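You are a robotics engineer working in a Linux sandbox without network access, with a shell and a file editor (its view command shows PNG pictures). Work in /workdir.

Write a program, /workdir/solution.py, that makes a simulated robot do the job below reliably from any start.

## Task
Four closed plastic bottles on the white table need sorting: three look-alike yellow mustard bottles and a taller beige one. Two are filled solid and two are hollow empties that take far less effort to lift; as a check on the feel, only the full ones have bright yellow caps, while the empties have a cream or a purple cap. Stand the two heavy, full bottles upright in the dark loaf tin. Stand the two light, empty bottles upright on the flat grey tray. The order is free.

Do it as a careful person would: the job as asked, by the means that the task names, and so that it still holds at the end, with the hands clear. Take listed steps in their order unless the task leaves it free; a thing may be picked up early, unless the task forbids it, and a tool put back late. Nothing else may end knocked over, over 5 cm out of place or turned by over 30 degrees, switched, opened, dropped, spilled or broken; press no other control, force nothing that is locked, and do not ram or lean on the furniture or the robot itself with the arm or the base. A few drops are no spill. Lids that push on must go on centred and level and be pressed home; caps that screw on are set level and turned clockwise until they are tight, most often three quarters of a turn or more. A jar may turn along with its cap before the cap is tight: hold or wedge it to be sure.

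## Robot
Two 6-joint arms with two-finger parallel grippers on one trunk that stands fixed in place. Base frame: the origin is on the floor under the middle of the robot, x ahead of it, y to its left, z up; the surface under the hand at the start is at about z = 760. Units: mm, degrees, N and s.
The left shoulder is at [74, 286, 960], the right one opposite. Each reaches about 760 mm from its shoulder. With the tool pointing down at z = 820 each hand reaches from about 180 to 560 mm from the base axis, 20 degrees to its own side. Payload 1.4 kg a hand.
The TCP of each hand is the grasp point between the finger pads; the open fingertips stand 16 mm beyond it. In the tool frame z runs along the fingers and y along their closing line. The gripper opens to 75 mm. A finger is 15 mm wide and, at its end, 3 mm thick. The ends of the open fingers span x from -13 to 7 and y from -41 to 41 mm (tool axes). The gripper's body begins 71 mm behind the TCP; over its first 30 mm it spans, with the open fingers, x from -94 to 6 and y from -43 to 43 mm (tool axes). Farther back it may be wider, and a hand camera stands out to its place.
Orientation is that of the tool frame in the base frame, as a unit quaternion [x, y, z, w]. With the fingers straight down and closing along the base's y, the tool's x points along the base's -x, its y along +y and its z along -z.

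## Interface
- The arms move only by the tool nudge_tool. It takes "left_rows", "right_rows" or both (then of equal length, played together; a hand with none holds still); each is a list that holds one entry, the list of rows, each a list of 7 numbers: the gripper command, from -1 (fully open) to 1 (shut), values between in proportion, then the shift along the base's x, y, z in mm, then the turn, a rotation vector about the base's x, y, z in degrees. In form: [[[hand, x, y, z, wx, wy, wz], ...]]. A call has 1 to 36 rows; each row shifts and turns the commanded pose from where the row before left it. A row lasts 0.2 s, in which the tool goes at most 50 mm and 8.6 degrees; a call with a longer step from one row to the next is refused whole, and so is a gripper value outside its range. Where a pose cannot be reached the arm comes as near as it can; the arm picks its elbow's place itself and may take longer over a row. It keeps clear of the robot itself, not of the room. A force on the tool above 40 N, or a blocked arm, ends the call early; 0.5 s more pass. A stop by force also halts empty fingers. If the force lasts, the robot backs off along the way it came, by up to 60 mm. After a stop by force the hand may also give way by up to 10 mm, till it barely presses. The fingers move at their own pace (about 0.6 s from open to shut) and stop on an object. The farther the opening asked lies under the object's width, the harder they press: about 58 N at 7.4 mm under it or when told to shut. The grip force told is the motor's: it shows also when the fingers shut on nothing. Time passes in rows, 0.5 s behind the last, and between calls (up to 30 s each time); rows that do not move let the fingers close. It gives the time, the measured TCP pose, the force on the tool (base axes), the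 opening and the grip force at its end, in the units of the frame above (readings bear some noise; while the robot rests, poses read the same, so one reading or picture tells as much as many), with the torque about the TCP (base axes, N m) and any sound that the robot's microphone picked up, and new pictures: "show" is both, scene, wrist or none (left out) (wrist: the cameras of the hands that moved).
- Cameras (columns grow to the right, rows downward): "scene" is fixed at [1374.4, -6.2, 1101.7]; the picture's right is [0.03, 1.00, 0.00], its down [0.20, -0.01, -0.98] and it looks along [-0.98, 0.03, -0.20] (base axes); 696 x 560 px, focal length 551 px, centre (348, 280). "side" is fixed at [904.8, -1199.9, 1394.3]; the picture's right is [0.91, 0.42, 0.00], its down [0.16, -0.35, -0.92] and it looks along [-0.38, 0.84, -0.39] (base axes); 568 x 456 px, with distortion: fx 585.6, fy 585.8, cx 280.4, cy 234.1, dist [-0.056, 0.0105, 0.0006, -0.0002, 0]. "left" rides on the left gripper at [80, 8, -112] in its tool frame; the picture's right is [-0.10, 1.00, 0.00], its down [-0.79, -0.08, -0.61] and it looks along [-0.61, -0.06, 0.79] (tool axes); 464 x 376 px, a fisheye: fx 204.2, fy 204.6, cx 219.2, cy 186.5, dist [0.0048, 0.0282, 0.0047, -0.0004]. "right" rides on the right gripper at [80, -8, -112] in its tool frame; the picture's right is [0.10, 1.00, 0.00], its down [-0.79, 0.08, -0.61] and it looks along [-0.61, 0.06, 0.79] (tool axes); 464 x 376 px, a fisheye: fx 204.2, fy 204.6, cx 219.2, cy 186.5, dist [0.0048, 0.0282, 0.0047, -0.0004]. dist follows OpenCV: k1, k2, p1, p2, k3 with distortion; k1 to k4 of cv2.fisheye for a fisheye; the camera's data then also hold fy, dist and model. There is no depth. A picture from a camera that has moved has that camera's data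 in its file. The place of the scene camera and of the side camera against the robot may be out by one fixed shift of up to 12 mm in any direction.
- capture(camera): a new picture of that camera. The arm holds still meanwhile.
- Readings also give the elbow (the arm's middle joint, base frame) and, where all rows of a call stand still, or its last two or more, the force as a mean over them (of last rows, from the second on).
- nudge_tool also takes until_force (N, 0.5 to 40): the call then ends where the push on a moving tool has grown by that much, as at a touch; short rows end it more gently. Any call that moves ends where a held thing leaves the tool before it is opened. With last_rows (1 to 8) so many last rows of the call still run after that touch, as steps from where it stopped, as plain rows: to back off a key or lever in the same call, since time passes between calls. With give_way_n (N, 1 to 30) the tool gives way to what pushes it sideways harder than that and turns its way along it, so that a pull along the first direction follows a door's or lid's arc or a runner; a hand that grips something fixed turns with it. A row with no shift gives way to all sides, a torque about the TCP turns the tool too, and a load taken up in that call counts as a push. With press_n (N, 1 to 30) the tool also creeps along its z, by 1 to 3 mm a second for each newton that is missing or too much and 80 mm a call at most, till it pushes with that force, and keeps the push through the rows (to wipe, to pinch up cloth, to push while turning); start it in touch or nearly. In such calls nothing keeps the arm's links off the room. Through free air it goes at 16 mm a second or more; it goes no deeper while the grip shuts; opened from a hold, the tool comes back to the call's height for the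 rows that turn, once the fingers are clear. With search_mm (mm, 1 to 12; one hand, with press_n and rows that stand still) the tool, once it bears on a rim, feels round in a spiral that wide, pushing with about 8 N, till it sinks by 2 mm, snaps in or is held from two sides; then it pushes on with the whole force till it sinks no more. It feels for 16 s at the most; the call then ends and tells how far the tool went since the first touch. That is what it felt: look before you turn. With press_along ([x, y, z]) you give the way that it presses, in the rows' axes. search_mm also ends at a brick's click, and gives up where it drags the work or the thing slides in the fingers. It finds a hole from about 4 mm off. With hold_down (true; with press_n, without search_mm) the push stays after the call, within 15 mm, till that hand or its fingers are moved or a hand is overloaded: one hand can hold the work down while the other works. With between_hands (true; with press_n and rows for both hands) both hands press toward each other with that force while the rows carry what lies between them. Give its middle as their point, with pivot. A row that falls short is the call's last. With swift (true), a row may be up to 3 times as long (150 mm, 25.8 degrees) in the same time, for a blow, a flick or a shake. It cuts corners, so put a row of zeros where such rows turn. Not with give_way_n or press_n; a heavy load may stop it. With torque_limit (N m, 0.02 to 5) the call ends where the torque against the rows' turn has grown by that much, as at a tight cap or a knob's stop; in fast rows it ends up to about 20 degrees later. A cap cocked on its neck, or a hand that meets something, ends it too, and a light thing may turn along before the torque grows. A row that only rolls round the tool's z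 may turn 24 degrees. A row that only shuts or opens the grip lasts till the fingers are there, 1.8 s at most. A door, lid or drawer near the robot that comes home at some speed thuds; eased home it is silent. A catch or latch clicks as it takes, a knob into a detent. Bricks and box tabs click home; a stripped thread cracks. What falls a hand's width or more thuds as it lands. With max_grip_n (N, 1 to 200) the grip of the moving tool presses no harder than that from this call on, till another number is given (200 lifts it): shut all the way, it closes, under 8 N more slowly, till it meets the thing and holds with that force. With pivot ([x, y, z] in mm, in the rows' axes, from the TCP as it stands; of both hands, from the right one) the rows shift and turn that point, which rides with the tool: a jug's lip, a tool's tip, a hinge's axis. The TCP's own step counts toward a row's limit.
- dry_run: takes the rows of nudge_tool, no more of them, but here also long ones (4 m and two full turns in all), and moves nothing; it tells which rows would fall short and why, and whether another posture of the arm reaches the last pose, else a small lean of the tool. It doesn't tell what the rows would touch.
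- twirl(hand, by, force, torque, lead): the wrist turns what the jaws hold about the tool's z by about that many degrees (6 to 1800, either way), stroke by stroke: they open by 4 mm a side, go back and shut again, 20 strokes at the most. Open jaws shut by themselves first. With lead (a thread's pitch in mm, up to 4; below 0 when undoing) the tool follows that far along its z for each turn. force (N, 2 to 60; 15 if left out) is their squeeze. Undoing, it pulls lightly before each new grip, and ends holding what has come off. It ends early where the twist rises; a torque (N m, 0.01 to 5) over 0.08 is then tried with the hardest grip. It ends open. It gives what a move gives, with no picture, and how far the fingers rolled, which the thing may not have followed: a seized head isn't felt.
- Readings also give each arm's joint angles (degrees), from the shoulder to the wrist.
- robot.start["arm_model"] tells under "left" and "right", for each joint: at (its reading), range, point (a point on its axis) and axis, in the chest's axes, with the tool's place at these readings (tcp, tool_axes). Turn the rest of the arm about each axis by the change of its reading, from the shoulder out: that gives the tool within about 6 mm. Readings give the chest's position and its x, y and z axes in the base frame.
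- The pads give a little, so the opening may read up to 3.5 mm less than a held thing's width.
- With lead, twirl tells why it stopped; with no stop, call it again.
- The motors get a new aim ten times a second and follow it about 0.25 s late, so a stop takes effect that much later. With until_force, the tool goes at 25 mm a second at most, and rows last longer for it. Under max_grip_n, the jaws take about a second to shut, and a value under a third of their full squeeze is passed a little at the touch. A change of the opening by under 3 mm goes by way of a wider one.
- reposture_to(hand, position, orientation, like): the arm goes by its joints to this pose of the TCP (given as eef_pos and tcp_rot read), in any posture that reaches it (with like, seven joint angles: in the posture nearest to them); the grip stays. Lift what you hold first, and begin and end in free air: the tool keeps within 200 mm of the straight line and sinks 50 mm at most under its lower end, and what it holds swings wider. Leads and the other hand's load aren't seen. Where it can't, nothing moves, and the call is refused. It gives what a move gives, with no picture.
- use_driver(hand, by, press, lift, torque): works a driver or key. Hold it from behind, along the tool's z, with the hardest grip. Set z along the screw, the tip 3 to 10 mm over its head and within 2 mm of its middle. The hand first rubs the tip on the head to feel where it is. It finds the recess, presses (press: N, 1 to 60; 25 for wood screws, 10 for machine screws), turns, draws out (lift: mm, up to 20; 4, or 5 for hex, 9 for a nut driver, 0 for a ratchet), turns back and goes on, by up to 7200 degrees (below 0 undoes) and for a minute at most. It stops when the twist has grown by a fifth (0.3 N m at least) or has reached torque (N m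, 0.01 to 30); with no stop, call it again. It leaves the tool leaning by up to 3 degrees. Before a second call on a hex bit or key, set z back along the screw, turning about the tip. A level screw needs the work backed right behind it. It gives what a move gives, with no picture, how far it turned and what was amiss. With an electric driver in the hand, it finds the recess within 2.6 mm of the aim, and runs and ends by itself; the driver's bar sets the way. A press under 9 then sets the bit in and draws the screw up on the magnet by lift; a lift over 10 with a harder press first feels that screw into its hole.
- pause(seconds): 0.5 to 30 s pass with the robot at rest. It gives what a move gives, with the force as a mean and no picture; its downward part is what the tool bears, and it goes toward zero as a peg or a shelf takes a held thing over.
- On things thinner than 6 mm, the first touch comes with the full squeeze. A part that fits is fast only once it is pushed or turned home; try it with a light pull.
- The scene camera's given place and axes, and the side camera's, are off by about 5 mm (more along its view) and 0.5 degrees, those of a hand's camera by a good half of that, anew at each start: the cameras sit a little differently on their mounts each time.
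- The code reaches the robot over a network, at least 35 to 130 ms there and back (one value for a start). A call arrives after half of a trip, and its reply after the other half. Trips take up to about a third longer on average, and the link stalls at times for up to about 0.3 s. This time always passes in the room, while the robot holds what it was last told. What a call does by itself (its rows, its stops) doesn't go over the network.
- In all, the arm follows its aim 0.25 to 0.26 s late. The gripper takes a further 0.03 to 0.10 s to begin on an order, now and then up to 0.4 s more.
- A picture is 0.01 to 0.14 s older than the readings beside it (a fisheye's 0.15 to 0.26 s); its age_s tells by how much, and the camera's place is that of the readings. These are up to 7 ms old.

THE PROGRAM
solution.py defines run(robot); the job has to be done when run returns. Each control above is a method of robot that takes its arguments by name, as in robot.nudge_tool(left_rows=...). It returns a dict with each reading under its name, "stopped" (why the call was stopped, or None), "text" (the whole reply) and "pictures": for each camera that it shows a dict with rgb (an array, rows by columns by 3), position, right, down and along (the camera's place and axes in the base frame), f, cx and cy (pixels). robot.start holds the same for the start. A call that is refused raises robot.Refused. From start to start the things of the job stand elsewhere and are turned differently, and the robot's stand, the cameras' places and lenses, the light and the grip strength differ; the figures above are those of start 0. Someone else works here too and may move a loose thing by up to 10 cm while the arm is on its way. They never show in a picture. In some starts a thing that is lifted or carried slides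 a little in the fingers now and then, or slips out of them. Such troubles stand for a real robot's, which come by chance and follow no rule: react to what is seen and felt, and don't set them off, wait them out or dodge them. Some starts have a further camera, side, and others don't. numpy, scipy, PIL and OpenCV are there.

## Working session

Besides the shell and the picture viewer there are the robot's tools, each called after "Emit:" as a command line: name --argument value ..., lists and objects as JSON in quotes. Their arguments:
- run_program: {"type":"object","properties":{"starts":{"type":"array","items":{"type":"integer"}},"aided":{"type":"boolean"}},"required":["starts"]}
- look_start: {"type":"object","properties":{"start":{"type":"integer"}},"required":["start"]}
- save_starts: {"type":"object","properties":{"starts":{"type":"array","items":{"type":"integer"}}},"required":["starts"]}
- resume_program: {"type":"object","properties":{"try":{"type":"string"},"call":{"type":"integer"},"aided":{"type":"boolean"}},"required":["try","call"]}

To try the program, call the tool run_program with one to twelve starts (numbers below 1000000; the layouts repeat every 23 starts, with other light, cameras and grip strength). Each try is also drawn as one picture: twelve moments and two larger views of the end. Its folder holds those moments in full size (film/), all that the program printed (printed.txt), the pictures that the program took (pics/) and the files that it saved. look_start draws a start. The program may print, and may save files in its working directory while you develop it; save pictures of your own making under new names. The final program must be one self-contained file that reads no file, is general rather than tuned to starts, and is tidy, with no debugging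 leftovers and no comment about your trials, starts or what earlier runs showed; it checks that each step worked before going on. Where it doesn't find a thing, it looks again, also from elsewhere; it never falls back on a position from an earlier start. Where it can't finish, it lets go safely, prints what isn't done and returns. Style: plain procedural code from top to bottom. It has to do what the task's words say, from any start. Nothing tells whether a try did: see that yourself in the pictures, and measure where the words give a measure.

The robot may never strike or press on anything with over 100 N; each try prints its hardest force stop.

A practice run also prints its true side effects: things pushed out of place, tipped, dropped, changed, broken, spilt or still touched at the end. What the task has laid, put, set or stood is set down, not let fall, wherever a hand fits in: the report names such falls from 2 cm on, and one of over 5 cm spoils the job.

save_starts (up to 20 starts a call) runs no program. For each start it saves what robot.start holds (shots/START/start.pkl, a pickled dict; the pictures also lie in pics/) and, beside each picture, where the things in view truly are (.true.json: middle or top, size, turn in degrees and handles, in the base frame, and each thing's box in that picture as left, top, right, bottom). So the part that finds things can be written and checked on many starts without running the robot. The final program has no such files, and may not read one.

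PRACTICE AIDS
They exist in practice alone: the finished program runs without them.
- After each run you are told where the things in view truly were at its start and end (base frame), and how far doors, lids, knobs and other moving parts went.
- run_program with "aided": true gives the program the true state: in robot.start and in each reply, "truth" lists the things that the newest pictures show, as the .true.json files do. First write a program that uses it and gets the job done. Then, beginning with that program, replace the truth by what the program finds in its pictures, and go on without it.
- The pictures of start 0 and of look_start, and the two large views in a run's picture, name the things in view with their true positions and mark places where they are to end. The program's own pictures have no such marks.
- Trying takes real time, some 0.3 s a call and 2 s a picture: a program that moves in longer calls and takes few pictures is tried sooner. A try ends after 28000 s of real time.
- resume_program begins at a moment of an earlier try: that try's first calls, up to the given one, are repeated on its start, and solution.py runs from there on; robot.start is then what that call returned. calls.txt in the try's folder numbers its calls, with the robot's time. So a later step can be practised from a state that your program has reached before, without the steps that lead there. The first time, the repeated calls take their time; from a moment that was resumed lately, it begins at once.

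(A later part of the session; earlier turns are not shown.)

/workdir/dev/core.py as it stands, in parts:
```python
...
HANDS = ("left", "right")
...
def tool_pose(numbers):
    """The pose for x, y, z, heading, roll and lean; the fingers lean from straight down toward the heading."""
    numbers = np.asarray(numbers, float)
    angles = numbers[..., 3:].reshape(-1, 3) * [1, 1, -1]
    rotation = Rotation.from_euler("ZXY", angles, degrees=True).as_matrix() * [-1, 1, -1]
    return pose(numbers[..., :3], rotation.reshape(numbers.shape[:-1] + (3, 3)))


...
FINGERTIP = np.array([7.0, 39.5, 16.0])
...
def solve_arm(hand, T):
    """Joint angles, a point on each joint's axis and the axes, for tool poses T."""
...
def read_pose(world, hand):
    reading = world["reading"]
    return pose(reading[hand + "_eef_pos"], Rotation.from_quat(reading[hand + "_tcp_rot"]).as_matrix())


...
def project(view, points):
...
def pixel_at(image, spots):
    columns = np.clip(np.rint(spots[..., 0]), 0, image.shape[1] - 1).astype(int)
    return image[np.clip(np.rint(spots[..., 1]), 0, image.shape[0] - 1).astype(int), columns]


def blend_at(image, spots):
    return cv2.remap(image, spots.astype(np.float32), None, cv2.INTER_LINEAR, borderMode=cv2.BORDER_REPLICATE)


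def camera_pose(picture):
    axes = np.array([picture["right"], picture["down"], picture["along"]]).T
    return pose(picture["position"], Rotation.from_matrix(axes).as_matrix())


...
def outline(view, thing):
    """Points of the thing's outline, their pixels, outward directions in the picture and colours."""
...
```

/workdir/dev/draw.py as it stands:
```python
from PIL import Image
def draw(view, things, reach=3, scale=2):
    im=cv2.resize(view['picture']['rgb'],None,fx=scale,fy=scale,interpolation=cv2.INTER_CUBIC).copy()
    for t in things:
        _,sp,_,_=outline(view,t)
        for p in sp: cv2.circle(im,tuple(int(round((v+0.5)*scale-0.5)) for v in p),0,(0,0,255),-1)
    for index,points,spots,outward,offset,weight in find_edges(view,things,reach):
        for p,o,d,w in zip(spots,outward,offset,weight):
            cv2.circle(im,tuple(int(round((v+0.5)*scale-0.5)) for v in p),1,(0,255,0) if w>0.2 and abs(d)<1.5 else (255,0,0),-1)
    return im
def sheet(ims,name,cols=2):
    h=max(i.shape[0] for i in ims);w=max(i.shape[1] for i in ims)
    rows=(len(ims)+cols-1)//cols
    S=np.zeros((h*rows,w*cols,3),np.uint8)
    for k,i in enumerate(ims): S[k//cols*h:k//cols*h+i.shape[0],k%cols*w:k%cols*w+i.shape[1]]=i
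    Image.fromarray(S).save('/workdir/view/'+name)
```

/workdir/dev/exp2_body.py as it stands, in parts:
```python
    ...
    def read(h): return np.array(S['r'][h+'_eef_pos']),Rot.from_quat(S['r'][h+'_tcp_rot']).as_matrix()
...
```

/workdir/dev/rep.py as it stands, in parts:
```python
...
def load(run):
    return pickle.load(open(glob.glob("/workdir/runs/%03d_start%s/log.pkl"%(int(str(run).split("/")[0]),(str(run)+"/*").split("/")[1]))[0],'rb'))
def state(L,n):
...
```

```bash
cd /workdir/runs; f(){ grep -B$3 -A$4 -m$5 "$2" 009_start$1/debug.txt | sed -E 's/(tray|tin)\([^)]*\)[0-9/]+ //g' | cut -c1-250; }; echo S9; f 9 'set_down False' 22 0 1; echo; grep -B18 'set_down False' 009_start9/debug.txt | sed -n 21,40p | sed -E 's/(tin)\([^)]*\)[0-9/]+ //g' | cut -c1-250; echo S15; f 15 'home_in False' 40 2 1
```

```text
S9
      #52 t84 r g1 n4 d[-2.6 -0.2 14.5  0.1 -1.9  0.1] p[617.3, -331.9, 1018.6] F[6.14, -0.2, -0.52] op 35.8  
   look #53 right tall(629,-325,13.2;-8,3.4)77/129 mustF(531,214,0.0;38,0.0)0/0 must(710,120,-0.0;120,0.0)32/40 mustF(664,349,0.0;165,0.0)0/0
         right err [ 6.4  5.8 -3.4 -1.   1.3  1.4] tool [ 623.7 -326.1 1015.2    2.5    0.4   61.8]
         TRUTH clean([622,-330,901],178,4) honey([706,115,840],-63,0) loaf([417,435,795],-76,0) mild([527,209,840],-141,0) musta([661,344,840],-16,0) objec([613,-245,771],-95,0)
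      #54 t86 r g1 n5 d[-12.3   2.2   1.7   0.   -3.4   2.7] p[605.3, -329.6, 1020.5] F[7.15, -0.07, 0.94] op 35.8  
   look #55 right tall(629,-321,15.2;-11,6.3)73/125 mustF(531,214,0.0;38,0.0)0/0 must(709,121,0.0;120,0.0)41/46 mustF(664,349,0.0;165,0.0)0/0
         right err [ 6.9  9.2 -2.9 -0.9  1.1  1.2] tool [ 612.2 -320.4 1017.6    4.9    0.6   65.1]
         TRUTH clean([616,-327,903],-180,7) honey([706,115,840],-63,0) loaf([417,435,795],-76,0) mild([527,209,840],-141,0) musta([661,344,840],-16,0) objec([613,-245,771],-95,0)
      #56 t88 r g1 n6 d[-24.3 -13.8  -3.5   1.9  -5.9   3.9] p[581.7, -344.2, 1018.0] F[5.7, -0.36, -0.24] op 35.8  
   look #57 right tall(628,-324,19.2;-7,0.8)87/125 mustF(531,214,0.0;38,0.0)0/0 must(709,122,0.0;119,0.0)42/49 mustF(664,349,0.0;165,0.0)0/0
         right err [ 6.4  8.6 -2.3 -0.7  0.9  1. ] tool [ 588.1 -335.6 1015.7    8.5    2.5   71.2]
         TRUTH clean([604,-335,902],-177,13) honey([706,115,840],-63,0) loaf([417,435,795],-76,0) mild([527,209,840],-141,0) musta([661,344,840],-16,0) objec([613,-245,771],-95,0)
< home_in True
> set_down  right [187s]
      #58 t90 r g1 n6 d[  0.1  -0.  -15.2   0.    0.    0. ] p[580.3, -344.3, 1012.7] F[1.4, 0.49, 1.58] op 35.8  
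      #59 t92 r g1 n6 d[-1.4  0.1 -4.8  0.1  0.9 -0. ] p[578.6, -343.7, 1008.6] F[-1.1, 0.34, 0.25] op 35.8  
      #60 t93 r g1 n3 d[ 0.  0. -3.  0.  0.  0.] p[578.3, -343.8, 1006.8] F[1.06, -0.07, 1.52] op 35.8  
      #61 t94 r g1 n3 d[ 0.  0. -3.  0.  0.  0.] p[579.2, -344.3, 1005.2] F[-0.02, 0.01, 1.66] op 35.8  
      #62 t95 r g1 n3 d[ 0.  0. -3.  0.  0.  0.] p[579.9, -344.5, 1004.9] F[0.92, 0.55, 2.63] op 35.8  
   look #63 right tall(632,-325,8.6;-7,0.4)90/127 mustF(531,214,0.0;38,0.0)0/0 must(709,122,0.0;119,0.0)40/53 mustF(664,349,0.0;165,0.0)0/0
         right err [ 6.6  9.1 -1.5 -0.9  0.8  1.1] tool [ 586.5 -335.4 1003.4    8.7    2.1   72.7]
         TRUTH clean([605,-336,891],-177,15) honey([706,115,840],-63,0) loaf([417,435,795],-76,0) mild([527,209,840],-141,0) musta([661,344,840],-16,0) objec([613,-245,771],-95,0)
< set_down False

   look #251 left tray(618,-239,0.1;86,0.1)64/64 tall(646,-317,4.0;6,0.0)41/55 mustF(417,488,4.0;99,0.0)0/0 must(578,-162,16.2;82,1.6)74/132 mustF(665,349,0.0;164,0.0)0/0
         left err [-4.4  7.8  5.2 -3.5  1.6  1. ] tool [ 573.6 -159.8  938.4  -46.3    0.8   74.3]
         TRUTH clean([641,-322,885],-175,0) honey([574,-168,857],-94,0) mild([414,485,844],-78,0) musta([661,344,840],-16,0) objec([613,-245,771],-95,0)
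      #252 t354 l g1 n4 d[-2.6  3.4  0.2 -1.3 -0.8  3.2] p[574.9, -165.1, 920.7] F[5.02, -4.03, -0.69] op 35.8  
      #253 t355 l g1 n4 d[ 0.4  1.  12.7 -0.6 -0.8  0.4] p[574.7, -163.5, 924.1] F[7.24, -6.29, -2.04] op 35.8  
      #254 t356 l g1 n3 d[ 0.7 -0.6  9.3 -0.2 -0.6 -0.2] p[574.0, -163.1, 930.3] F[2.79, -2.09, -2.99] op 35.8  
      #255 t357 l g1 n3 d[ 1.4 -1.1  3.1 -0.3 -0.5 -0.1] p[575.0, -163.8, 932.3] F[-1.26, 0.98, -1.89] op 35.8  
   look #256 left tray(618,-238,0.1;86,0.1)63/63 tall(647,-318,4.0;6,0.0)44/54 mustF(417,488,4.0;99,0.0)0/0 must(576,-161,14.3;85,0.3)70/129 mustF(665,349,0.0;164,0.0)0/0
         left err [-5.5  9.   4.2 -3.7  1.5  0.8] tool [ 569.5 -154.8  936.5  -43.2    0.2   75.7]
         TRUTH clean([641,-322,885],-175,0) honey([572,-167,856],-91,1) mild([414,485,844],-78,0) musta([661,344,840],-16,0) objec([613,-245,771],-95,0)
< home_in True
> set_down  left [612s]
      #257 t359 l g1 n5 d[  0.   -0.  -10.3   0.    0.    0. ] p[576.5, -165.3, 937.1] F[2.74, -1.92, 0.22] op 35.8  
      #258 t361 l g1 n6 d[-1.2  1.1 -6.4  0.7  0.7  0. ] p[576.1, -164.9, 935.0] F[3.14, -2.76, 0.14] op 35.8  
      #259 t362 l g1 n3 d[ 0.  0. -3.  0.  0.  0.] p[576.2, -164.8, 934.8] F[0.74, -0.61, 0.63] op 35.8  
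   look #260 left tray(617,-237,0.1;86,0.1)61/61 tall(647,-319,4.0;7,0.0)39/56 mustF(417,488,4.0;99,0.0)0/0 must(579,-162,17.7;85,1.0)71/134 mustF(665,349,0.0;164,0.0)0/0
         left err [-6.1 10.   4.9 -3.9  1.4  0.6] tool [ 570.1 -154.8  939.7  -43.2    0.5   76.8]
         TRUTH clean([641,-322,885],-175,0) honey([574,-169,859],-91,2) mild([414,485,844],-78,0) musta([661,344,840],-16,0) objec([613,-245,771],-95,0)
< set_down False
--
S15
      #56 t84 l g1 n3 d[-0.9  1.5 -1.6 -0.1  0.2  0.2] p[624.5, 328.4, 1017.5] F[-1.11, -0.4, -4.11] op 35.8  
      #57 t86 l g1 n3 d[-0.5 -1.  -1.8  0.   0.2  0.2] p[624.4, 328.2, 1017.4] F[2.66, 0.25, -2.56] op 35.8  
< travel True
   look #61 scene,right,left,side tall(519,29,0.0;127,0.0)242/274 mustF(399,67,-0.0;17,0.0)189/210 mustF(628,329,96.9;37,0.5)321/391 must(619,42,-0.0;96,0.0)240/316
         left err [ 1.1  4.1  5.5 -0.  -0.6  1.2] tool [ 625.5  332.3 1022.9  -23.7    0.7   56.6]
         TRUTH clean([515,25,881],129,0) honey([614,38,840],-85,0) loaf([570,323,795],2,0) mild([395,63,840],15,0) musta([624,325,937],33,1) objec([437,-292,771],-100,0)
> home_in  left tin(575,328,-0.0;2,0.0) [  53.8    0.     4.    33.8    0.  -180. ] [82 40 12] [198s]
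      #62 t88 l g1 n4 d[  0.3  -0.8 -11.1   0.6  -0.2  -1.3] p[623.3, 328.0, 1008.4] F[3.41, 0.23, -1.56] op 35.8  
      #63 t89 l g1 n3 d[ 0.9 -0.7 -1.8 -0.2 -0.4 -0.5] p[623.5, 327.2, 1005.1] F[2.86, 0.45, -2.02] op 35.9  
   look #64 left tall(519,29,0.0;128,0.0)35/38 mustF(399,67,0.0;17,0.0)0/0 mustF(626,327,84.3;32,1.3)111/137 must(619,43,-0.0;96,0.0)59/89
         left err [ 2.4  2.7  4.8  0.2 -0.5  1. ] tool [ 625.9  329.9 1009.9  -25.3    1.    56.3]
         TRUTH clean([515,25,881],129,0) honey([614,38,840],-85,0) loaf([570,323,795],2,0) mild([395,63,840],15,0) musta([622,323,924],32,1) objec([437,-292,771],-100,0)
      #65 t92 l g1 n7 d[  3.1   0.5 -39.2   0.5  -1.2   3.4] p[624.3, 329.3, 961.8] F[2.46, 1.2, -2.51] op 35.9  
      #66 t93 l g1 n3 d[-0.5 -2.3  3.2 -0.1 -0.3  0.3] p[624.0, 326.0, 959.2] F[2.71, 1.48, -3.92] op 35.9  
      #67 t94 l g1 n3 d[-0.4  1.1  5.7  0.3 -0.4 -0.1] p[623.6, 326.4, 959.2] F[2.34, 0.77, -6.18] op 35.9  
      #68 t95 l g1 n3 d[ 0.   0.7  5.8  0.1 -0.4  0. ] p[623.4, 326.8, 960.0] F[2.75, 0.69, -7.03] op 35.9  
   look #69 left tall(520,29,0.0;128,0.0)14/14 mustF(399,67,0.0;17,0.0)0/0 mustF(626,331,39.2;36,0.9)114/140 must(618,43,-0.0;97,0.0)59/95
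         left err [ 1.8  5.   4.6  0.  -0.5  1.2] tool [625.2 331.8 964.6 -21.7   1.9  56.7]
         TRUTH clean([515,25,881],129,0) honey([614,38,840],-85,0) loaf([570,323,795],2,0) mild([395,63,840],15,0) musta([623,326,879],36,1) objec([437,-292,771],-100,0)
      #70 t97 l g1 n5 d[  2.   -2.5 -23.    0.   -1.   -0.5] p[624.5, 326.6, 949.7] F[3.1, 1.08, -2.46] op 35.9  
      #71 t98 l g1 n4 d[  0.4  -2.4 -13.4  -0.4   0.7  -0.3] p[625.9, 324.7, 943.3] F[-2.16, 0.17, -2.32] op 35.9  
      #72 t99 l g1 n3 d[-1.3 -0.5 -7.2 -0.2  1.3  0.1] p[625.0, 324.4, 938.5] F[-2.88, -0.14, -3.12] op 35.9  
   look #73 left tall(519,29,0.0;128,0.0)27/29 mustF(399,67,0.0;17,0.0)0/0 mustF(630,330,18.6;34,0.3)117/134 must(619,43,-0.0;97,0.0)67/96
         left err [ 1.8  5.1  5.5  0.1 -0.5  1.1] tool [626.8 329.5 944.  -22.3   2.5  58. ]
         TRUTH clean([515,25,881],129,0) honey([614,38,840],-85,0) loaf([570,323,795],2,0) mild([395,63,840],15,0) musta([627,324,859],35,2) objec([437,-292,771],-100,0)
      #74 t101 l g1 n3 d[-0.2 -0.7 -2.4 -0.4  0.1  1.6] p[624.1, 322.0, 935.4] F[0.99, 0.92, -1.93] op 35.9  
   look #75 left tall(520,29,0.0;128,0.0)17/19 mustF(399,67,0.0;17,0.0)0/0 mustF(621,333,20.8;37,0.4)113/137 must(618,43,0.0;96,0.0)58/95
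         left err [-5.1 10.5 11.   0.4 -0.3  2.1] tool [619.  332.5 946.4 -20.3   2.4  57.2]
         TRUTH clean([515,25,881],129,0) honey([614,38,840],-85,0) loaf([570,323,795],2,0) mild([395,63,840],15,0) musta([625,321,855],36,2) objec([437,-292,771],-100,0)
      #76 t102 l g1 n4 d[10.1 -5.4 -4.1 -0.1 -0.4 -1.1] p[629.3, 318.1, 925.8] F[-8.07, 0.16, -4.16] op 35.9  
      #77 t104 l g1 n3 d[ 4.6 -1.3  5.6  0.1 -1.2 -0.5] p[632.8, 317.6, 926.9] F[-5.83, -0.4, -4.07] op 36.0  
      #78 t105 l g1 n3 d[ 1.2 -0.8  4.1  0.  -0.6 -0.4] p[633.6, 317.5, 927.8] F[-9.6, -0.82, -5.16] op 36.0  
      #79 t106 l g1 n3 d[ 0.4 -0.7  3.2 -0.1 -0.8 -0.1] p[633.9, 317.4, 928.2] F[-0.62, 0.27, -3.04] op 36.0  
   look #80 left tall(519,29,-0.0;127,0.0)5/11 mustF(399,67,0.0;17,0.0)0/0 mustF(624,330,13.8;35,1.9)112/134 must(618,42,0.0;95,0.0)58/98
         left err [-7.6 10.7 11.   1.1 -0.2  2.6] tool [626.3 328.1 939.2 -20.8   2.9  56.6]
         TRUTH clean([515,25,881],129,0) honey([614,38,840],-85,0) loaf([570,323,795],2,0) mild([395,63,840],15,0) musta([633,317,847],36,1) objec([437,-292,771],-100,0)
      #81 t108 l g1 n4 d[ 4.8  0.5  3.8 -0.8 -1.9  0.7] p[638.1, 317.2, 930.5] F[1.12, 1.17, -2.41] op 36.0  
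   look #82 left tall(519,29,0.0;127,0.0)0/0 mustF(399,67,0.0;17,0.0)0/0 mustF(628,330,16.0;37,1.0)113/135 must(618,40,0.0;100,0.0)46/93
         left err [-11.2  15.3  10.9   0.7   0.3   2.2] tool [626.9 332.5 941.4 -20.2   2.2  58. ]
         TRUTH clean([515,25,881],129,0) honey([614,38,840],-85,0) loaf([577,320,795],1,0) mild([395,63,840],15,0) musta([639,315,850],37,3) objec([437,-292,771],-100,0)
< home_in False
      #83 t110 l g1 n6 d[0. 0. 0. 0. 0. 0.] p[638.3, 317.4, 930.7] F[0.67, 1.1, -2.42] op 36.0  
      #84 t112 l g1 n10 d[-3.9 -0.5 80.4  0.  -0.   0. ] p[646.2, 316.1, 1003.0] F[-3.52, -0.35, -7.92] op 36.0  
```

```bash
cd /workdir/runs; grep -B14 -A10 'left the tool' 009_start9/debug.txt | sed -E 's/(tray|tin)\([^)]*\)[0-9/]+ //g' | cut -c1-200; echo S18;  grep -B24 -m1 'home_in False' 009_start18/debug.txt | sed -E 's/(tin|mustF)\([^)]*\)[0-9/]+ //g; s/(loaf|mild|musta)\([^)]*\) //g' | cut -c1-200; cd ../dev; cat > t15.py <<'E'
import sys,re,glob
for f in sorted(glob.glob('/workdir/runs/%s*/debug.txt'%sys.argv[1])):
    last={};held=False
    for l in open(f):
        if l.startswith('< home_in True'): held=True
        if l.startswith('> choose'): held=False
        if 'TRUTH' in l:
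            for k,x,y,z in re.findall(r'(\w+)\(\[(-?\d+),(-?\d+),(-?\d+)\]',l):
                p=(int(x),int(y))
                if k in last and abs(p[0]-last[k][0])+abs(p[1]-last[k][1])>10 and (not held or k in('loaf','objec')): print(f,k,last[k],p)
                last[k]=p
E
python3 t15.py 009
```

```text
      #139 t191 l g-1 n3 d[ 0.5 -0.4  3.8 -0.1 -0.4  0.1] p[528.9, 210.3, 946.3] F[2.14, 0.8, -1.12] op 75.5  
      #140 t192 l g-1 n3 d[ 0.1 -0.5  3.3 -0.3 -0.3 -0.3] p[528.9, 210.4, 947.7] F[1.71, -0.24, -1.79] op 75.5  
   look #141 left tall(645,-316,4.0;6,0.0)62/81 mustF(530,215,-0.0;38,0.0)70/105 must(710,121,0.0;120,0.0)20/41 mustF(664,350,-0.0;164,0.0)84/111
         left err [ 0.7  5.5  7.7 -4.1 -1.4  2.6] tool [529.6 215.9 955.4 -10.7  -0.1  46.6]
         TRUTH clean([641,-322,885],-175,0) honey([706,115,840],-63,0) loaf([417,435,795],-76,0) mild([527,209,840],-141,0) musta([661,344,840],-16,0) objec([613,-245,771],-95,0)
      #142 t194 l g-1 n5 d[  0.   -0.5 -27.9   0.1  -0.2   0.6] p[530.7, 209.8, 932.7] F[0.22, 0.44, 3.2] op 75.5  
      #143 t196 l g-1 n4 d[ -1.8   0.1 -12.9   0.3   1.3   0.2] p[528.4, 209.6, 919.6] F[-2.7, 0.53, 1.3] op 75.5  
   look #144 left tall(645,-317,4.0;5,0.0)61/82 mustF(530,215,-0.0;40,0.0)92/142 must(710,121,0.0;120,0.0)8/20 mustF(664,351,-0.0;163,0.0)85/113
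         left err [ 0.1  6.2  8.3 -4.3 -1.4  2.5] tool [528.5 215.8 927.9 -10.    0.1  46.9]
         TRUTH clean([641,-322,885],-175,0) honey([706,115,840],-63,0) loaf([417,435,795],-76,0) mild([527,209,840],-141,0) musta([661,344,840],-16,0) objec([613,-245,771],-95,0)
< home_in True
      #145 t198 l g1 n5 d[0. 0. 0. 0. 0. 0.] p[528.4, 209.7, 919.5] F[-1.61, 0.68, 1.63] op 35.4  
      #146 t200 l g1 n6 d[17.8 -3.3 26.8 -1.  -5.7  0.1] p[529.1, 209.9, 920.2] F[-2.9, 0.96, -2.75] op 35.4  
      #147 t201 l g1 n6 d[-1.7 -0.  24.4 -0.1  0.3 -0.2] p[524.7, 210.3, 926.7] F[0.73, 0.23, -7.66] op 35.4  
      #148 t203 l g1 n5 d[ 3.4 -0.6 19.2 -0.6 -2.1 -0.2] p[544.2, 205.5, 977.4] F[-0.38, 0.6, -1.6] op 0.1 STOP stopped in row 5 (left hand): the held thing left the tool; the commanded pose is now th
> heft  left [383s]
      #149 t205 l g1 n7 d[ 0.  0. 18.  0.  0.  0.] p[544.0, 205.4, 988.3] F[-0.06, 0.23, -2.13] op 0.1  
      #150 t207 l g1 n7 d[  0.   0. -18.   0.   0.   0.] p[544.6, 205.5, 979.4] F[2.63, -0.44, 1.58] op 0.1  
< heft 0.27
< pick_up True
> deliver  left [385s]
   look #154 scene,right,left,side tall(645,-315,4.0;6,0.0)316/386 mustF(534,203,58.8;45,10.2)39/278 must(710,120,0.0;120,0.0)211/237 mustF(664,350,-0.0;164,0.0)215/282
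         left err [-0.6  3.5  7.6 -4.2 -1.6  2.1] tool [544.  209.  987.  -10.   -0.   52.8]
         TRUTH clean([641,-322,885],-175,0) honey([706,115,840],-63,0) loaf([417,435,795],-76,0) mild([520,211,840],-143,0) musta([661,344,840],-16,0) objec([613,-245,771],-95,0)
> plan_spot  left tin(420,442,0.0;105,0.0) [394s]
S18
      #41 t78 r g1 n32 d[   2.1 -419.4   19.8    0.3   -0.1  -59.7] p[500.3, -433.7, 1054.7] F[-2.26, 1.25, -0.89] op 36.3  
      #42 t80 r g1 n3 d[ 1.7 -4.7 -6.5  0.6  0.7 -0.6] p[501.7, -438.3, 1048.8] F[-1.87, 1.22, -0.4] op 36.3  
< travel True
   look #46 scene,right,left,side tray(488,-361,0.0;62,0.0)195/229 tall(502,-439,48.9;63,1.1)228/266 must(782,-52,-0.0;61,0.0)135/138 mustF(625,80,-0.0;31,0.0)141/146
         right err [-0.7 -0.5 -4.8  1.3  0.8 -1.3] tool [ 501.  -438.8 1044.   -27.4    0.7   53.4]
         TRUTH clean([500,-434,930],-120,0) honey([782,-47,840],-117,0) objec([488,-355,771],-118,0)
> home_in  right tray(488,-361,0.0;62,0.0) [ -67.7  -41.6    4.     0.2    0.  -180. ] [12] [177s]
      #47 t83 r g1 n6 d[ -4.7  -4.1 -33.    0.6   1.   -1.1] p[497.4, -442.9, 1017.2] F[1.23, 0.38, 1.8] op 36.3  
   look #48 right tray(487,-361,0.0;62,0.0)41/44 tall(498,-443,18.2;64,3.6)101/123 must(783,-52,0.0;61,0.0)18/21 mustF(625,80,0.0;31,0.0)0/0
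         right err [-1.1  0.1 -3.5  1.3  0.9 -1.4] tool [ 496.3 -442.8 1013.7  -28.9    0.9   52.1]
         TRUTH clean([494,-436,898],-121,1) honey([782,-47,840],-117,0) objec([488,-355,771],-118,0)
      #49 t85 r g1 n4 d[ 7.4 -4.  -2.8  1.6  3.2 -1.3] p[503.6, -446.6, 1009.8] F[-5.47, 1.51, -3.02] op 36.3  
      #50 t86 r g1 n3 d[ 1.2 -0.3  4.8 -0.2 -0.2 -0.3] p[505.8, -448.1, 1014.5] F[-4.3, 1.27, -2.91] op 36.3  
   look #51 right tray(487,-361,0.0;63,0.0)44/47 tall(496,-445,14.5;62,2.3)104/129 must(783,-52,0.0;61,0.0)0/0 mustF(625,80,0.0;31,0.0)0/0
         right err [-1.  -0.  -4.5  0.9  1.4 -1.8] tool [ 504.8 -448.1 1010.   -30.8    0.2   48.5]
         TRUTH clean([496,-439,896],-123,4) honey([782,-47,840],-117,0) objec([488,-355,771],-118,0)
      #52 t88 r g1 n4 d[ 4.1 -0.9  0.8  1.4  1.8  0.7] p[509.1, -449.3, 1016.5] F[-5.83, 2.38, -3.73] op 36.3  
   look #53 right tray(486,-360,0.0;62,0.0)47/47 tall(496,-441,19.0;62,2.5)102/130 must(783,-52,-0.0;61,0.0)6/6 mustF(625,80,0.0;31,0.0)0/0
         right err [-1.7  0.2 -2.4  1.1  1.2 -1.7] tool [ 507.4 -449.1 1014.1  -30.5    0.8   46.4]
         TRUTH clean([496,-437,899],-123,6) honey([782,-47,840],-117,0) objec([488,-355,771],-118,0)
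      #54 t89 r g1 n4 d[ 5.  -2.2 -4.   0.9  2.4  0.1] p[514.8, -451.5, 1013.6] F[-3.98, 1.83, -2.78] op 36.3  
   look #55 right tray(486,-360,0.0;62,0.0)49/50 tall(496,-441,17.6;62,2.8)108/140 must(783,-52,0.0;62,0.0)8/9 mustF(625,80,0.0;31,0.0)0/0
         right err [-2.1  0.1 -1.9  1.2  1.4 -1.9] tool [ 512.7 -451.4 1011.7  -30.5    0.5   43.9]
         TRUTH clean([498,-438,897],-123,9) honey([782,-47,840],-117,0) objec([488,-355,771],-118,0)
< home_in False
```

```bash
cd /workdir/dev; cat > t16.py <<'E'
exec(open('rep.py').read().split("if __name__")[0])
for r in sys.argv[1:]:
    start,LOG,STATES=load(r)
    last={};names=set();ev=[]
    grip={h:-1 for h in HANDS};cool=0
    for i,e in enumerate([('s',{},start)]+LOG):
        for h in HANDS:
            if h+'_rows' in e[1]: grip[h]=e[1][h+'_rows'][0][0][0]
        busy=max(grip.values())>0
        for t in e[2].get('truth',[]):
            if 'cap' in t['name']: continue
            k=(t['name'],'centre' in t);p=np.array(t.get('centre',t.get('top')))[:2];names.add(t['name'])
            if k in last and norm(p-last[k][0])>10 and not((busy or last[k][1]) and 'bottle' in t['name']): ev.append((i,t['name'],last[k][0],p))
            last[k]=(p,busy)
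    print(r,ev)
print(names)
E
python3 t16.py 8/{0..7} 9/{8..19}
```

```text
8/0 []
8/1 []
8/2 []
8/3 []
8/4 []
8/5 []
8/6 []
8/7 []
9/8 []
9/9 []
9/10 []
9/11 []
9/12 []
9/13 [(32, 'cleanser bottle', array([520.,  74.]), array([508.,  77.]))]
9/14 []
9/15 []
9/16 []
9/17 []
9/18 []
9/19 []
{'teaspoon', 'kitchen scale tare button', 'dip dish', 'loaf tin', 'kitchen scale', 'object tray', 'mustard bottle', 'mild mustard bottle', 'cleanser bottle', 'honey mustard bottle'}
```

```bash
cd /workdir/dev; cat > t17.py <<'E'
exec(open('rep.py').read().split("if __name__")[0])
ims=[]
for r,n in [('9/9',53),('9/18',51),('9/15',75)]:
    w,views,things=state(load(r),n);v=views[0]
    ims.append(draw(v,things,scale=2))
    m=np.dstack([v['maps']['purple'],v['maps']['beige'] if r!='9/15' else v['maps']['dark'],v['blind']*0.6])
    ims.append(cv2.resize((m*255).astype(np.uint8),None,fx=2,fy=2,interpolation=0))
ims=[i[:520] for i in ims]
sheet(ims,'a.png')
E
python3 t17.py; cat t9.py t10.py
```

```text
exec(open('rep.py').read().split("if __name__")[0])
NAME={'cleanser bottle':'tall','honey mustard bottle':'mustard','mild mustard bottle':'mustard','mustard bottle':'mustard','loaf tin':'tin','object tray':'tray'}
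MID={'tall':121,'mustard':80,'tin':35,'tray':11}
data=[]
for s in range(8):
    L=load(f'8/{s}');tr={}
    for st in L[2]:
        w,views,things=state(L,st[0]);tr.update(w['truth'])
        if any(w[h]['held'] for h in HANDS) or len(views)>4: continue
        T=[]
        for k,kind in NAME.items():
            t=tr[k];c=t.get('centre',t.get('top'));P=upright(c[0],c[1],t['yaw'],c[2]-TABLE-MID[kind] if kind in('tall','mustard') else 0)
            T.append(dict(kind=kind,pose=P,guess=P,doubt=np.array([.4,.4,.05,.05,.05,.4])))
        shift=np.mean([min((t['pose'][:3,3]-u['pose'][:3,3] for u in things),key=norm) for t in T],0)
        for v in views:
            if v['name'] in HANDS and min(norm(v['pose'][:3,3]-t['pose'][:3,3]-[0,0,150]) for t in T)<260:
                v['pose']=v['guess']=moved(v['pose'],np.r_[shift,0,0,0]);data.append(({k:v[k] for k in v if k!='maps'},T))
print(len(data));pickle.dump(data,open('close.pkl','wb'))
exec(open('rep.py').read().split("if __name__")[0])
data=pickle.load(open('close.pkl','rb'))
R={'tall':[],'mustard':[]};sup={k:np.zeros(2) for k in RINGS};cols=[]
for v,T in data:
    v['maps']=colour_maps(v['image'])
    fit([v],T,(8,5,3,3));h,c=support([v],T)
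    for t,a,b in zip(T,h,c): sup[t['kind']]+=[a,b]
    for i,pts,sp,out,off,wt in find_edges(v,T,5):
        t=T[i]
        if t['kind'] not in R: continue
        pull=np.stack([((project(v,pts+.1*ax)-sp)*out).sum(1)*10 for ax in np.eye(3)],1)
        n=pull/norm(pull,axis=1,keepdims=True)@t['pose'][:3,:3]
        R[t['kind']].append(np.c_[to_local(t['pose'],pts),n,off/norm(pull,axis=1),wt][norm(pts-v['pose'][:3,3],axis=1)<330])
    t=T[0];p=to_base(t['pose'],np.array([[0,0,236.]]))
    if norm(p-v['pose'][:3,3])<200: cols.append(pixel_at(cv2.blur(v['image'],(5,5)),project(v,p))[0])
print({k:round(a/b,3) for k,(a,b) in sup.items()})
np.set_printoptions(precision=2);cols=np.array(cols);print('cap',np.percentile(np.c_[cols[:,0],cols[:,1:]/cols[:,:1]],[0,10,50,90,100],axis=0).T)
for k in R:
    A=np.concatenate(R[k]);print(k)
    zs=np.array([r[0] for r in RINGS[k]]);bins=np.r_[0,2,np.arange(10,zs[-1]-40,15),np.arange(zs[-1]-44,zs[-1],4),zs[-1]-.2,300];bins.sort()
    for lo,hi in zip(bins[:-1],bins[1:]):
        B=A[(A[:,2]>=lo-.01)&(A[:,2]<hi-.01)];ang=np.degrees(np.arctan2(abs(B[:,4]),abs(B[:,3])));row=[]
        for a,b in((0,25),(25,65),(65,91)):
            C=B[(ang>=a)&(ang<b)];g=C[C[:,7]>.2]
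            row.append(f'{np.median(g[:,6]):5.1f} ({len(g):3d}/{len(C):3d})' if len(g) else ' '*15)
        print(f'{lo:4.0f}-{hi:4.0f}',*row)
```

View /workdir/view/a.png

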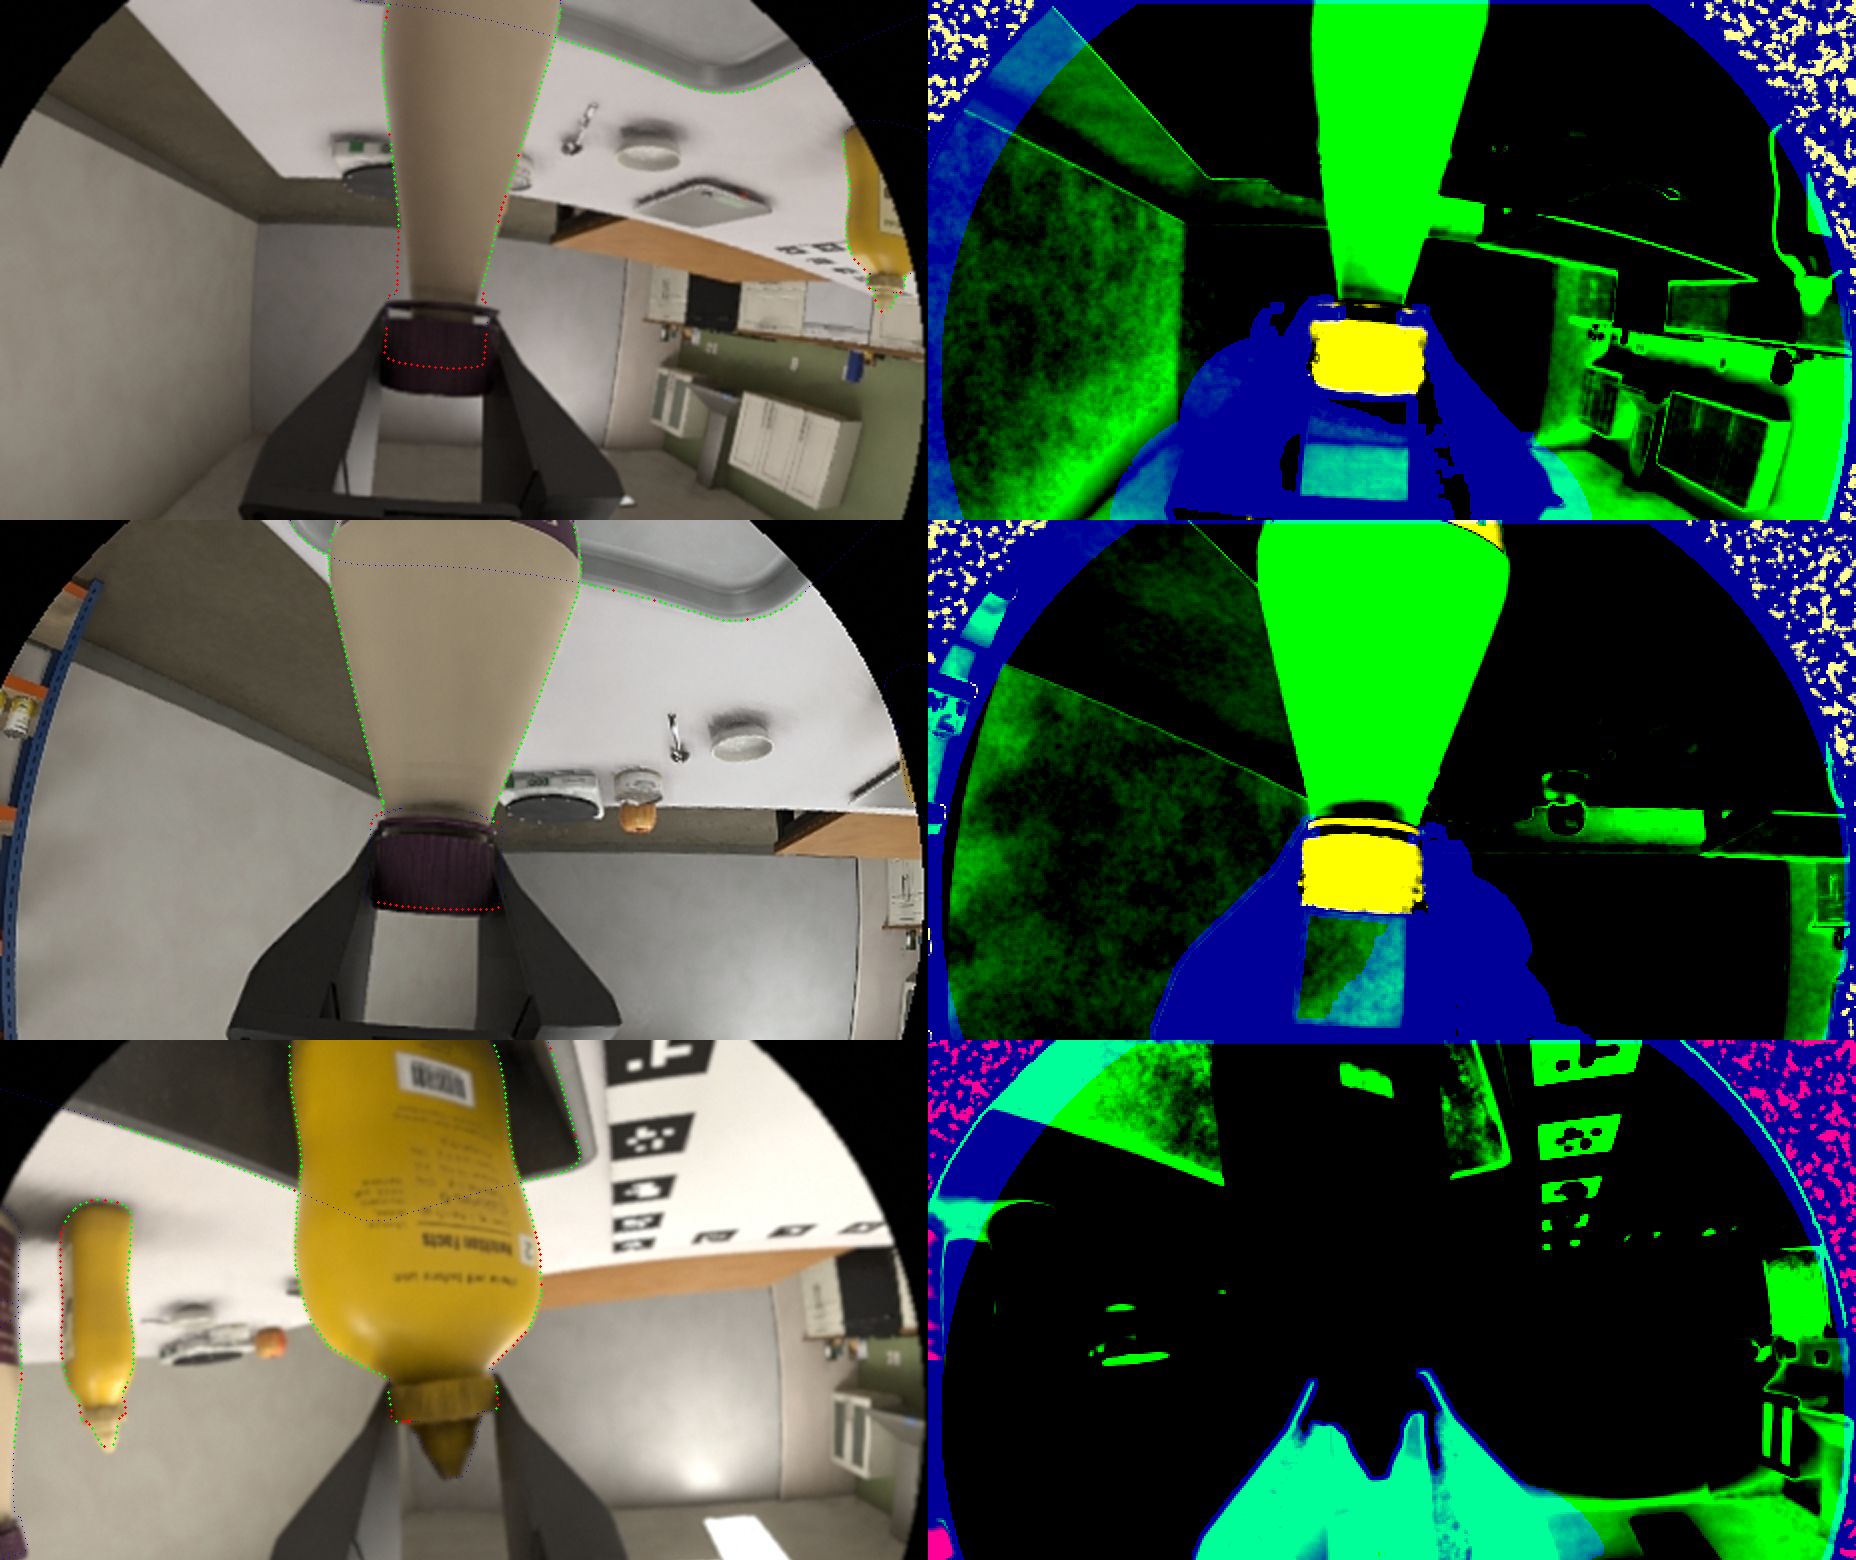

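```bash
cd /workdir/dev; cat > t18.py <<'E'
exec(open('rep.py').read().split("if __name__")[0])
ims=[]
for r in ['9/%d'%s for s in range(8,20)]:
    L=load(r);k=0
    c=[st[0] for st in L[2] if len(st[2])==1 and st[3][st[2][0]['name']]['held'] and st[3][st[2][0]['name']]['held'].get('full')]
    for n in (c[1],):
        w,views,things=state(L,n);v=views[0]
        im=draw(v,things,scale=2)[:300,100:-100]
        m=np.dstack([v['maps']['dark']]*3)
        ims+=[im]
        _,sp,out,col=outline(v,things[1]);ok=(pixel_at(v['blind'],sp)==0)&(col=='dark')&(pixel_at(v['maps']['mustard'],sp)<.1)
        p=blend_at(v['image'],sp[ok][:,None]+np.arange(-9,6)[:,None]*out[ok][:,None])
        np.set_printoptions(precision=2)
        print(r,np.percentile(p[...,0],85,axis=0),'g,b',np.median(p[:,6,1:]/p[:,6,:1],0),np.median(p[:,0,1:]/p[:,0,:1],0))
sheet(ims,'a.png',2)
E
python3 t18.py
```

```text
9/8 [0.29 0.29 0.34 0.41 0.44 0.43 0.51 0.54 0.57 0.77 0.98 1.02 1.02 1.02 1.02] g,b [1.01 0.98] [0.99 0.95]
9/9 [0.59 0.6  0.48 0.46 0.46 0.55 0.58 0.56 0.59 0.75 0.96 1.04 1.03 1.03 1.03] g,b [1.   0.97] [0.97 0.91]
9/10 [0.48 0.51 0.51 0.53 0.53 0.53 0.53 0.52 0.57 0.71 0.87 0.96 0.96 0.96 0.96] g,b [1.01 0.98] [0.96 0.81]
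9/11 [0.59 0.61 0.58 0.55 0.54 0.57 0.59 0.6  0.59 0.82 1.03 1.1  1.1  1.1  1.1 ] g,b [1.   0.98] [0.99 0.95]
9/12 [0.37 0.53 0.54 0.54 0.54 0.55 0.55 0.51 0.47 0.73 1.02 1.02 1.01 1.   1.  ] g,b [1.01 0.98] [0.96 0.84]
9/13 [0.51 0.56 0.58 0.56 0.53 0.51 0.48 0.51 0.55 0.74 0.97 1.   1.   1.01 1.01] g,b [1.   0.97] [0.99 0.95]
9/14 [0.25 0.32 0.36 0.36 0.51 0.59 0.6  0.57 0.56 0.78 1.   1.07 1.07 1.07 1.07] g,b [1.01 0.98] [0.97 0.86]
9/15 [0.51 0.56 0.58 0.6  0.62 0.62 0.6  0.57 0.61 0.76 0.9  0.98 1.   0.99 0.99] g,b [1.   0.97] [0.97 0.86]
9/16 [0.55 0.57 0.59 0.6  0.59 0.65 0.63 0.69 0.68 0.76 0.96 1.   1.   0.99 0.99] g,b [1.01 0.99] [0.96 0.86]
9/17 [0.39 0.47 0.48 0.47 0.44 0.42 0.4  0.41 0.48 0.63 0.77 0.84 0.85 0.85 0.86] g,b [1.   0.98] [0.98 0.92]
9/18 [0.25 0.28 0.32 0.36 0.46 0.48 0.48 0.46 0.48 0.64 0.8  0.85 0.85 0.85 0.85] g,b [1.01 0.98] [0.98 0.93]
9/19 [0.61 0.63 0.63 0.55 0.54 0.52 0.55 0.58 0.59 0.72 0.91 0.95 0.94 0.94 0.94] g,b [1.   0.97] [0.94 0.81]
```

View /workdir/view/a.png

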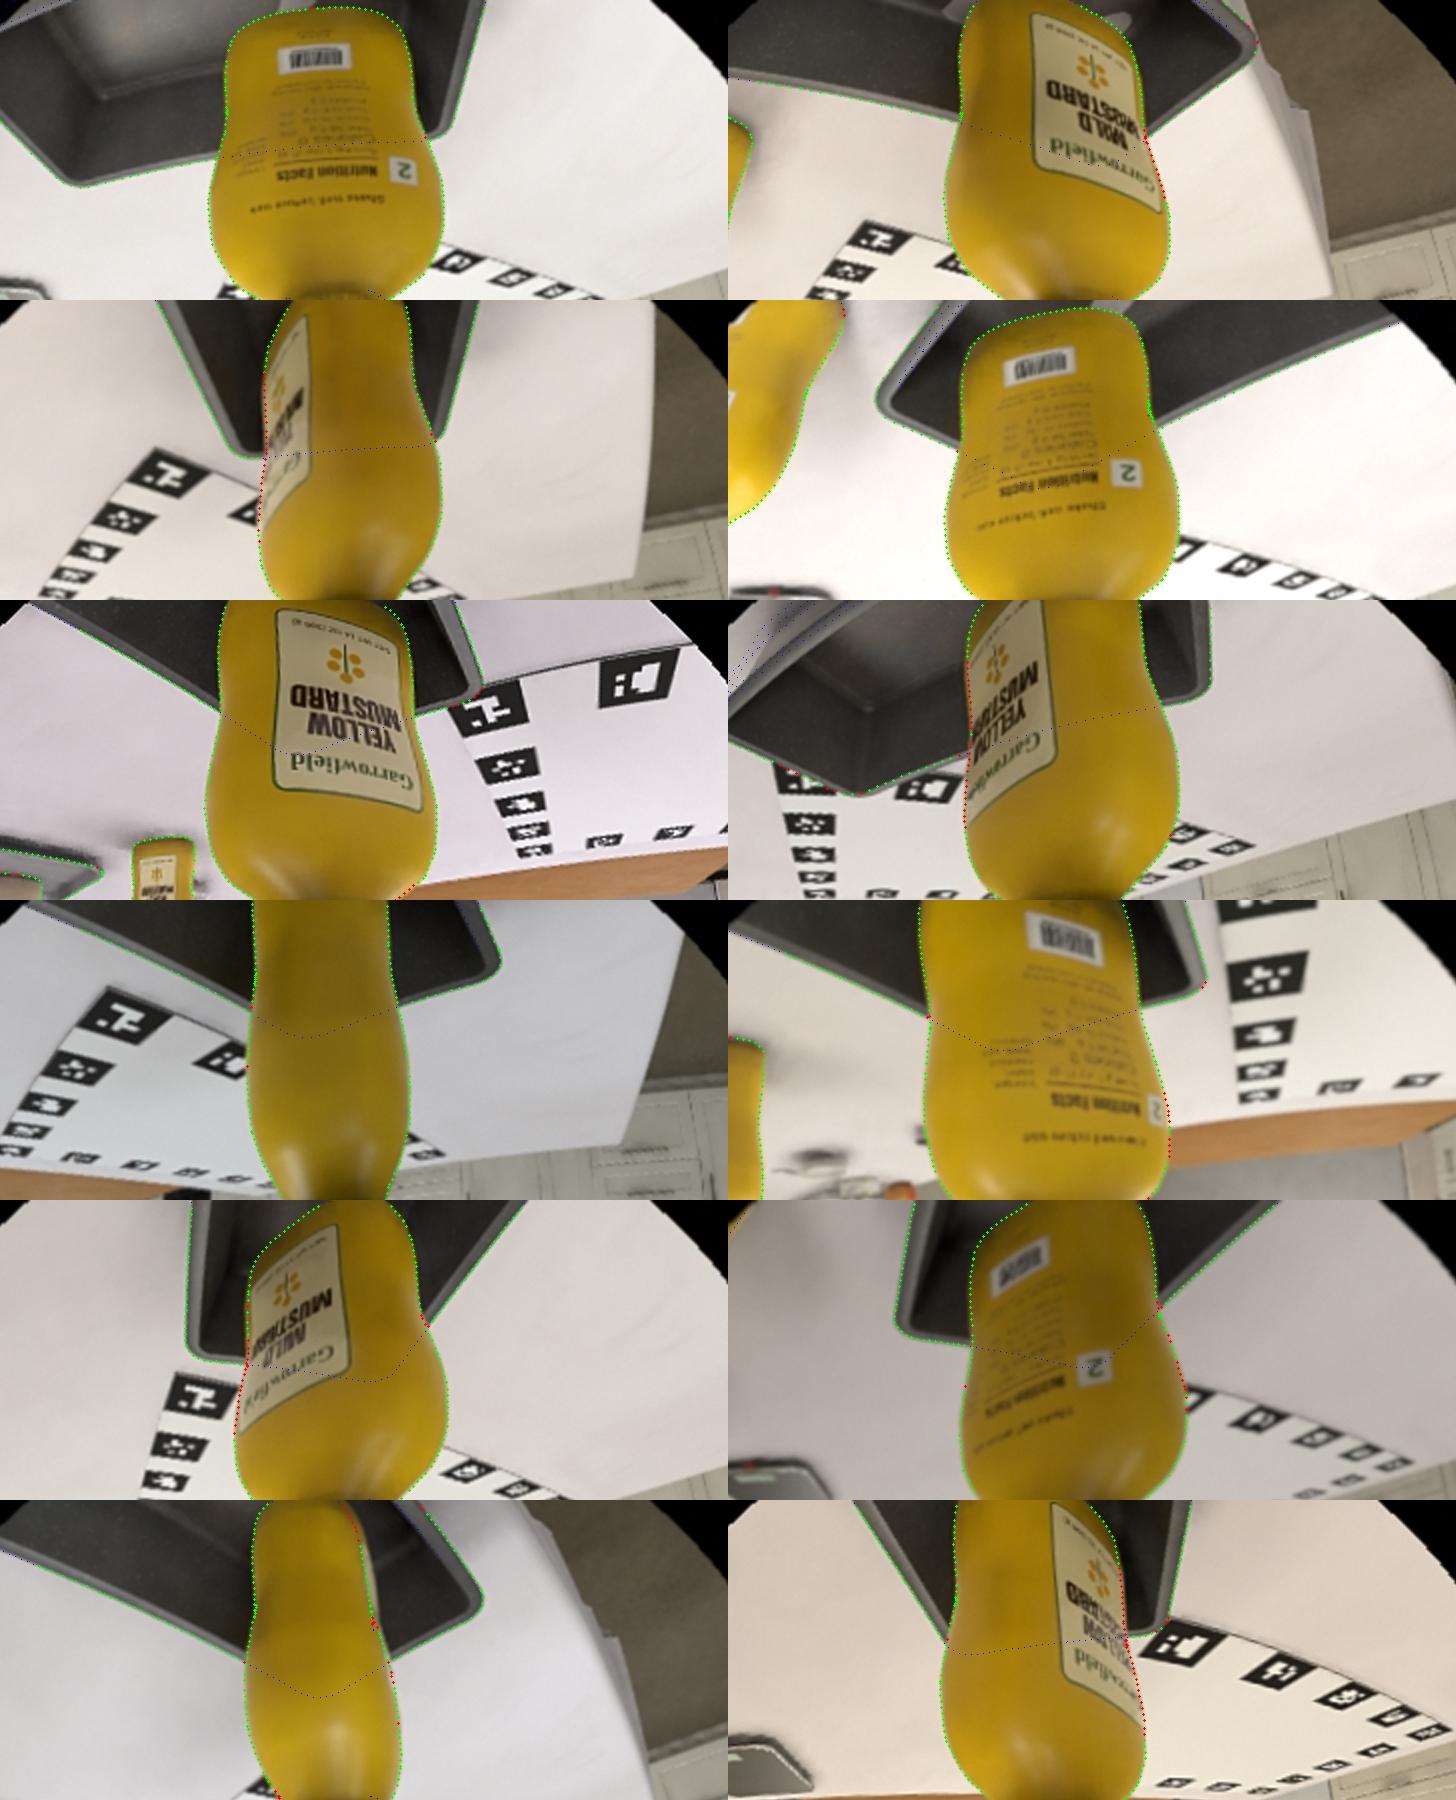

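```bash
cd /workdir/dev; cat > t19.py <<'E'
exec(open('rep.py').read().split("if __name__")[0])
import itertools
out=[]
for r in ['8/%d'%s for s in range(8)]+['9/%d'%s for s in range(8,20)]:
    L=load(r);start,LOG,ST=L
    for h in HANDS:
        pics=[start['pictures'][h]];op=[start[h+'_opening']];rd=start
        for e in LOG:
            if e[0]!='capture': rd=e[2]
            elif e[1]['camera']==h and rd[h+'_opening']>73: pics.append(e[2]['pictures'][h]);op.append(rd[h+'_opening'])
        out.append((r,h,inv(read_pose({'reading':start},h))@camera_pose(pics[0]),ST[0][3][h]['white'],pics,op))
pickle.dump(out,open('tips.pkl','wb'))
ims=[]
window=np.mgrid[-20:20:0.25,-16:24:0.25].T
for r,h,mount,white,pics,op in out[12:]:
    light=np.max([p['rgb']/white for p in pics[:3]],0).astype(np.float32)
    sp=project(dict(picture=pics[0],pose=mount),FINGERTIP*[[1,1,1],[1,-1,1]])
    for s in sp[::-1]:
        im=(np.clip(blend_at(light,s+window),0,1)*255).astype(np.uint8);cv2.circle(im,(80,64),2,(255,0,0),-1);ims.append(im)
sheet(ims,'a.png',8)
for T in ([330,380,1130,-15,0,30],[370,380,1130,-15,0,42],[380,380,1120,-15,0,45],[350,190,1130,-10,0,28],[390,190,1130,-10,0,42],[450,150,1150,10,0,50],[340,260,1170,-30,0,50]): print(T,solve_arm('left',tool_pose(T))[0])
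E
python3 t19.py
```

```text
[330, 380, 1130, -15, 0, 30] [ 22.1  -3.6  73.7  85.1 -17.5  33.2]
[370, 380, 1130, -15, 0, 42] [ 23.3  -6.4  81.5  69.6 -24.5  30.4]
[380, 380, 1120, -15, 0, 45] [ 23.5  -8.1  87.1  62.9 -26.1  29.3]
[350, 190, 1130, -10, 0, 28] [-22.3   1.6  68.7  82.3   5.8 -10.9]
[390, 190, 1130, -10, 0, 42] [-20.9  -5.   81.5  62.    7.3  -8.1]
[450, 150, 1150, 10, 0, 50] [-29.8  10.5  63.4  63.6  29.4 -28.2]
[340, 260, 1170, -30, 0, 50] [  2.9 -17.6  84.5  68.  -24.6  22.6]
```

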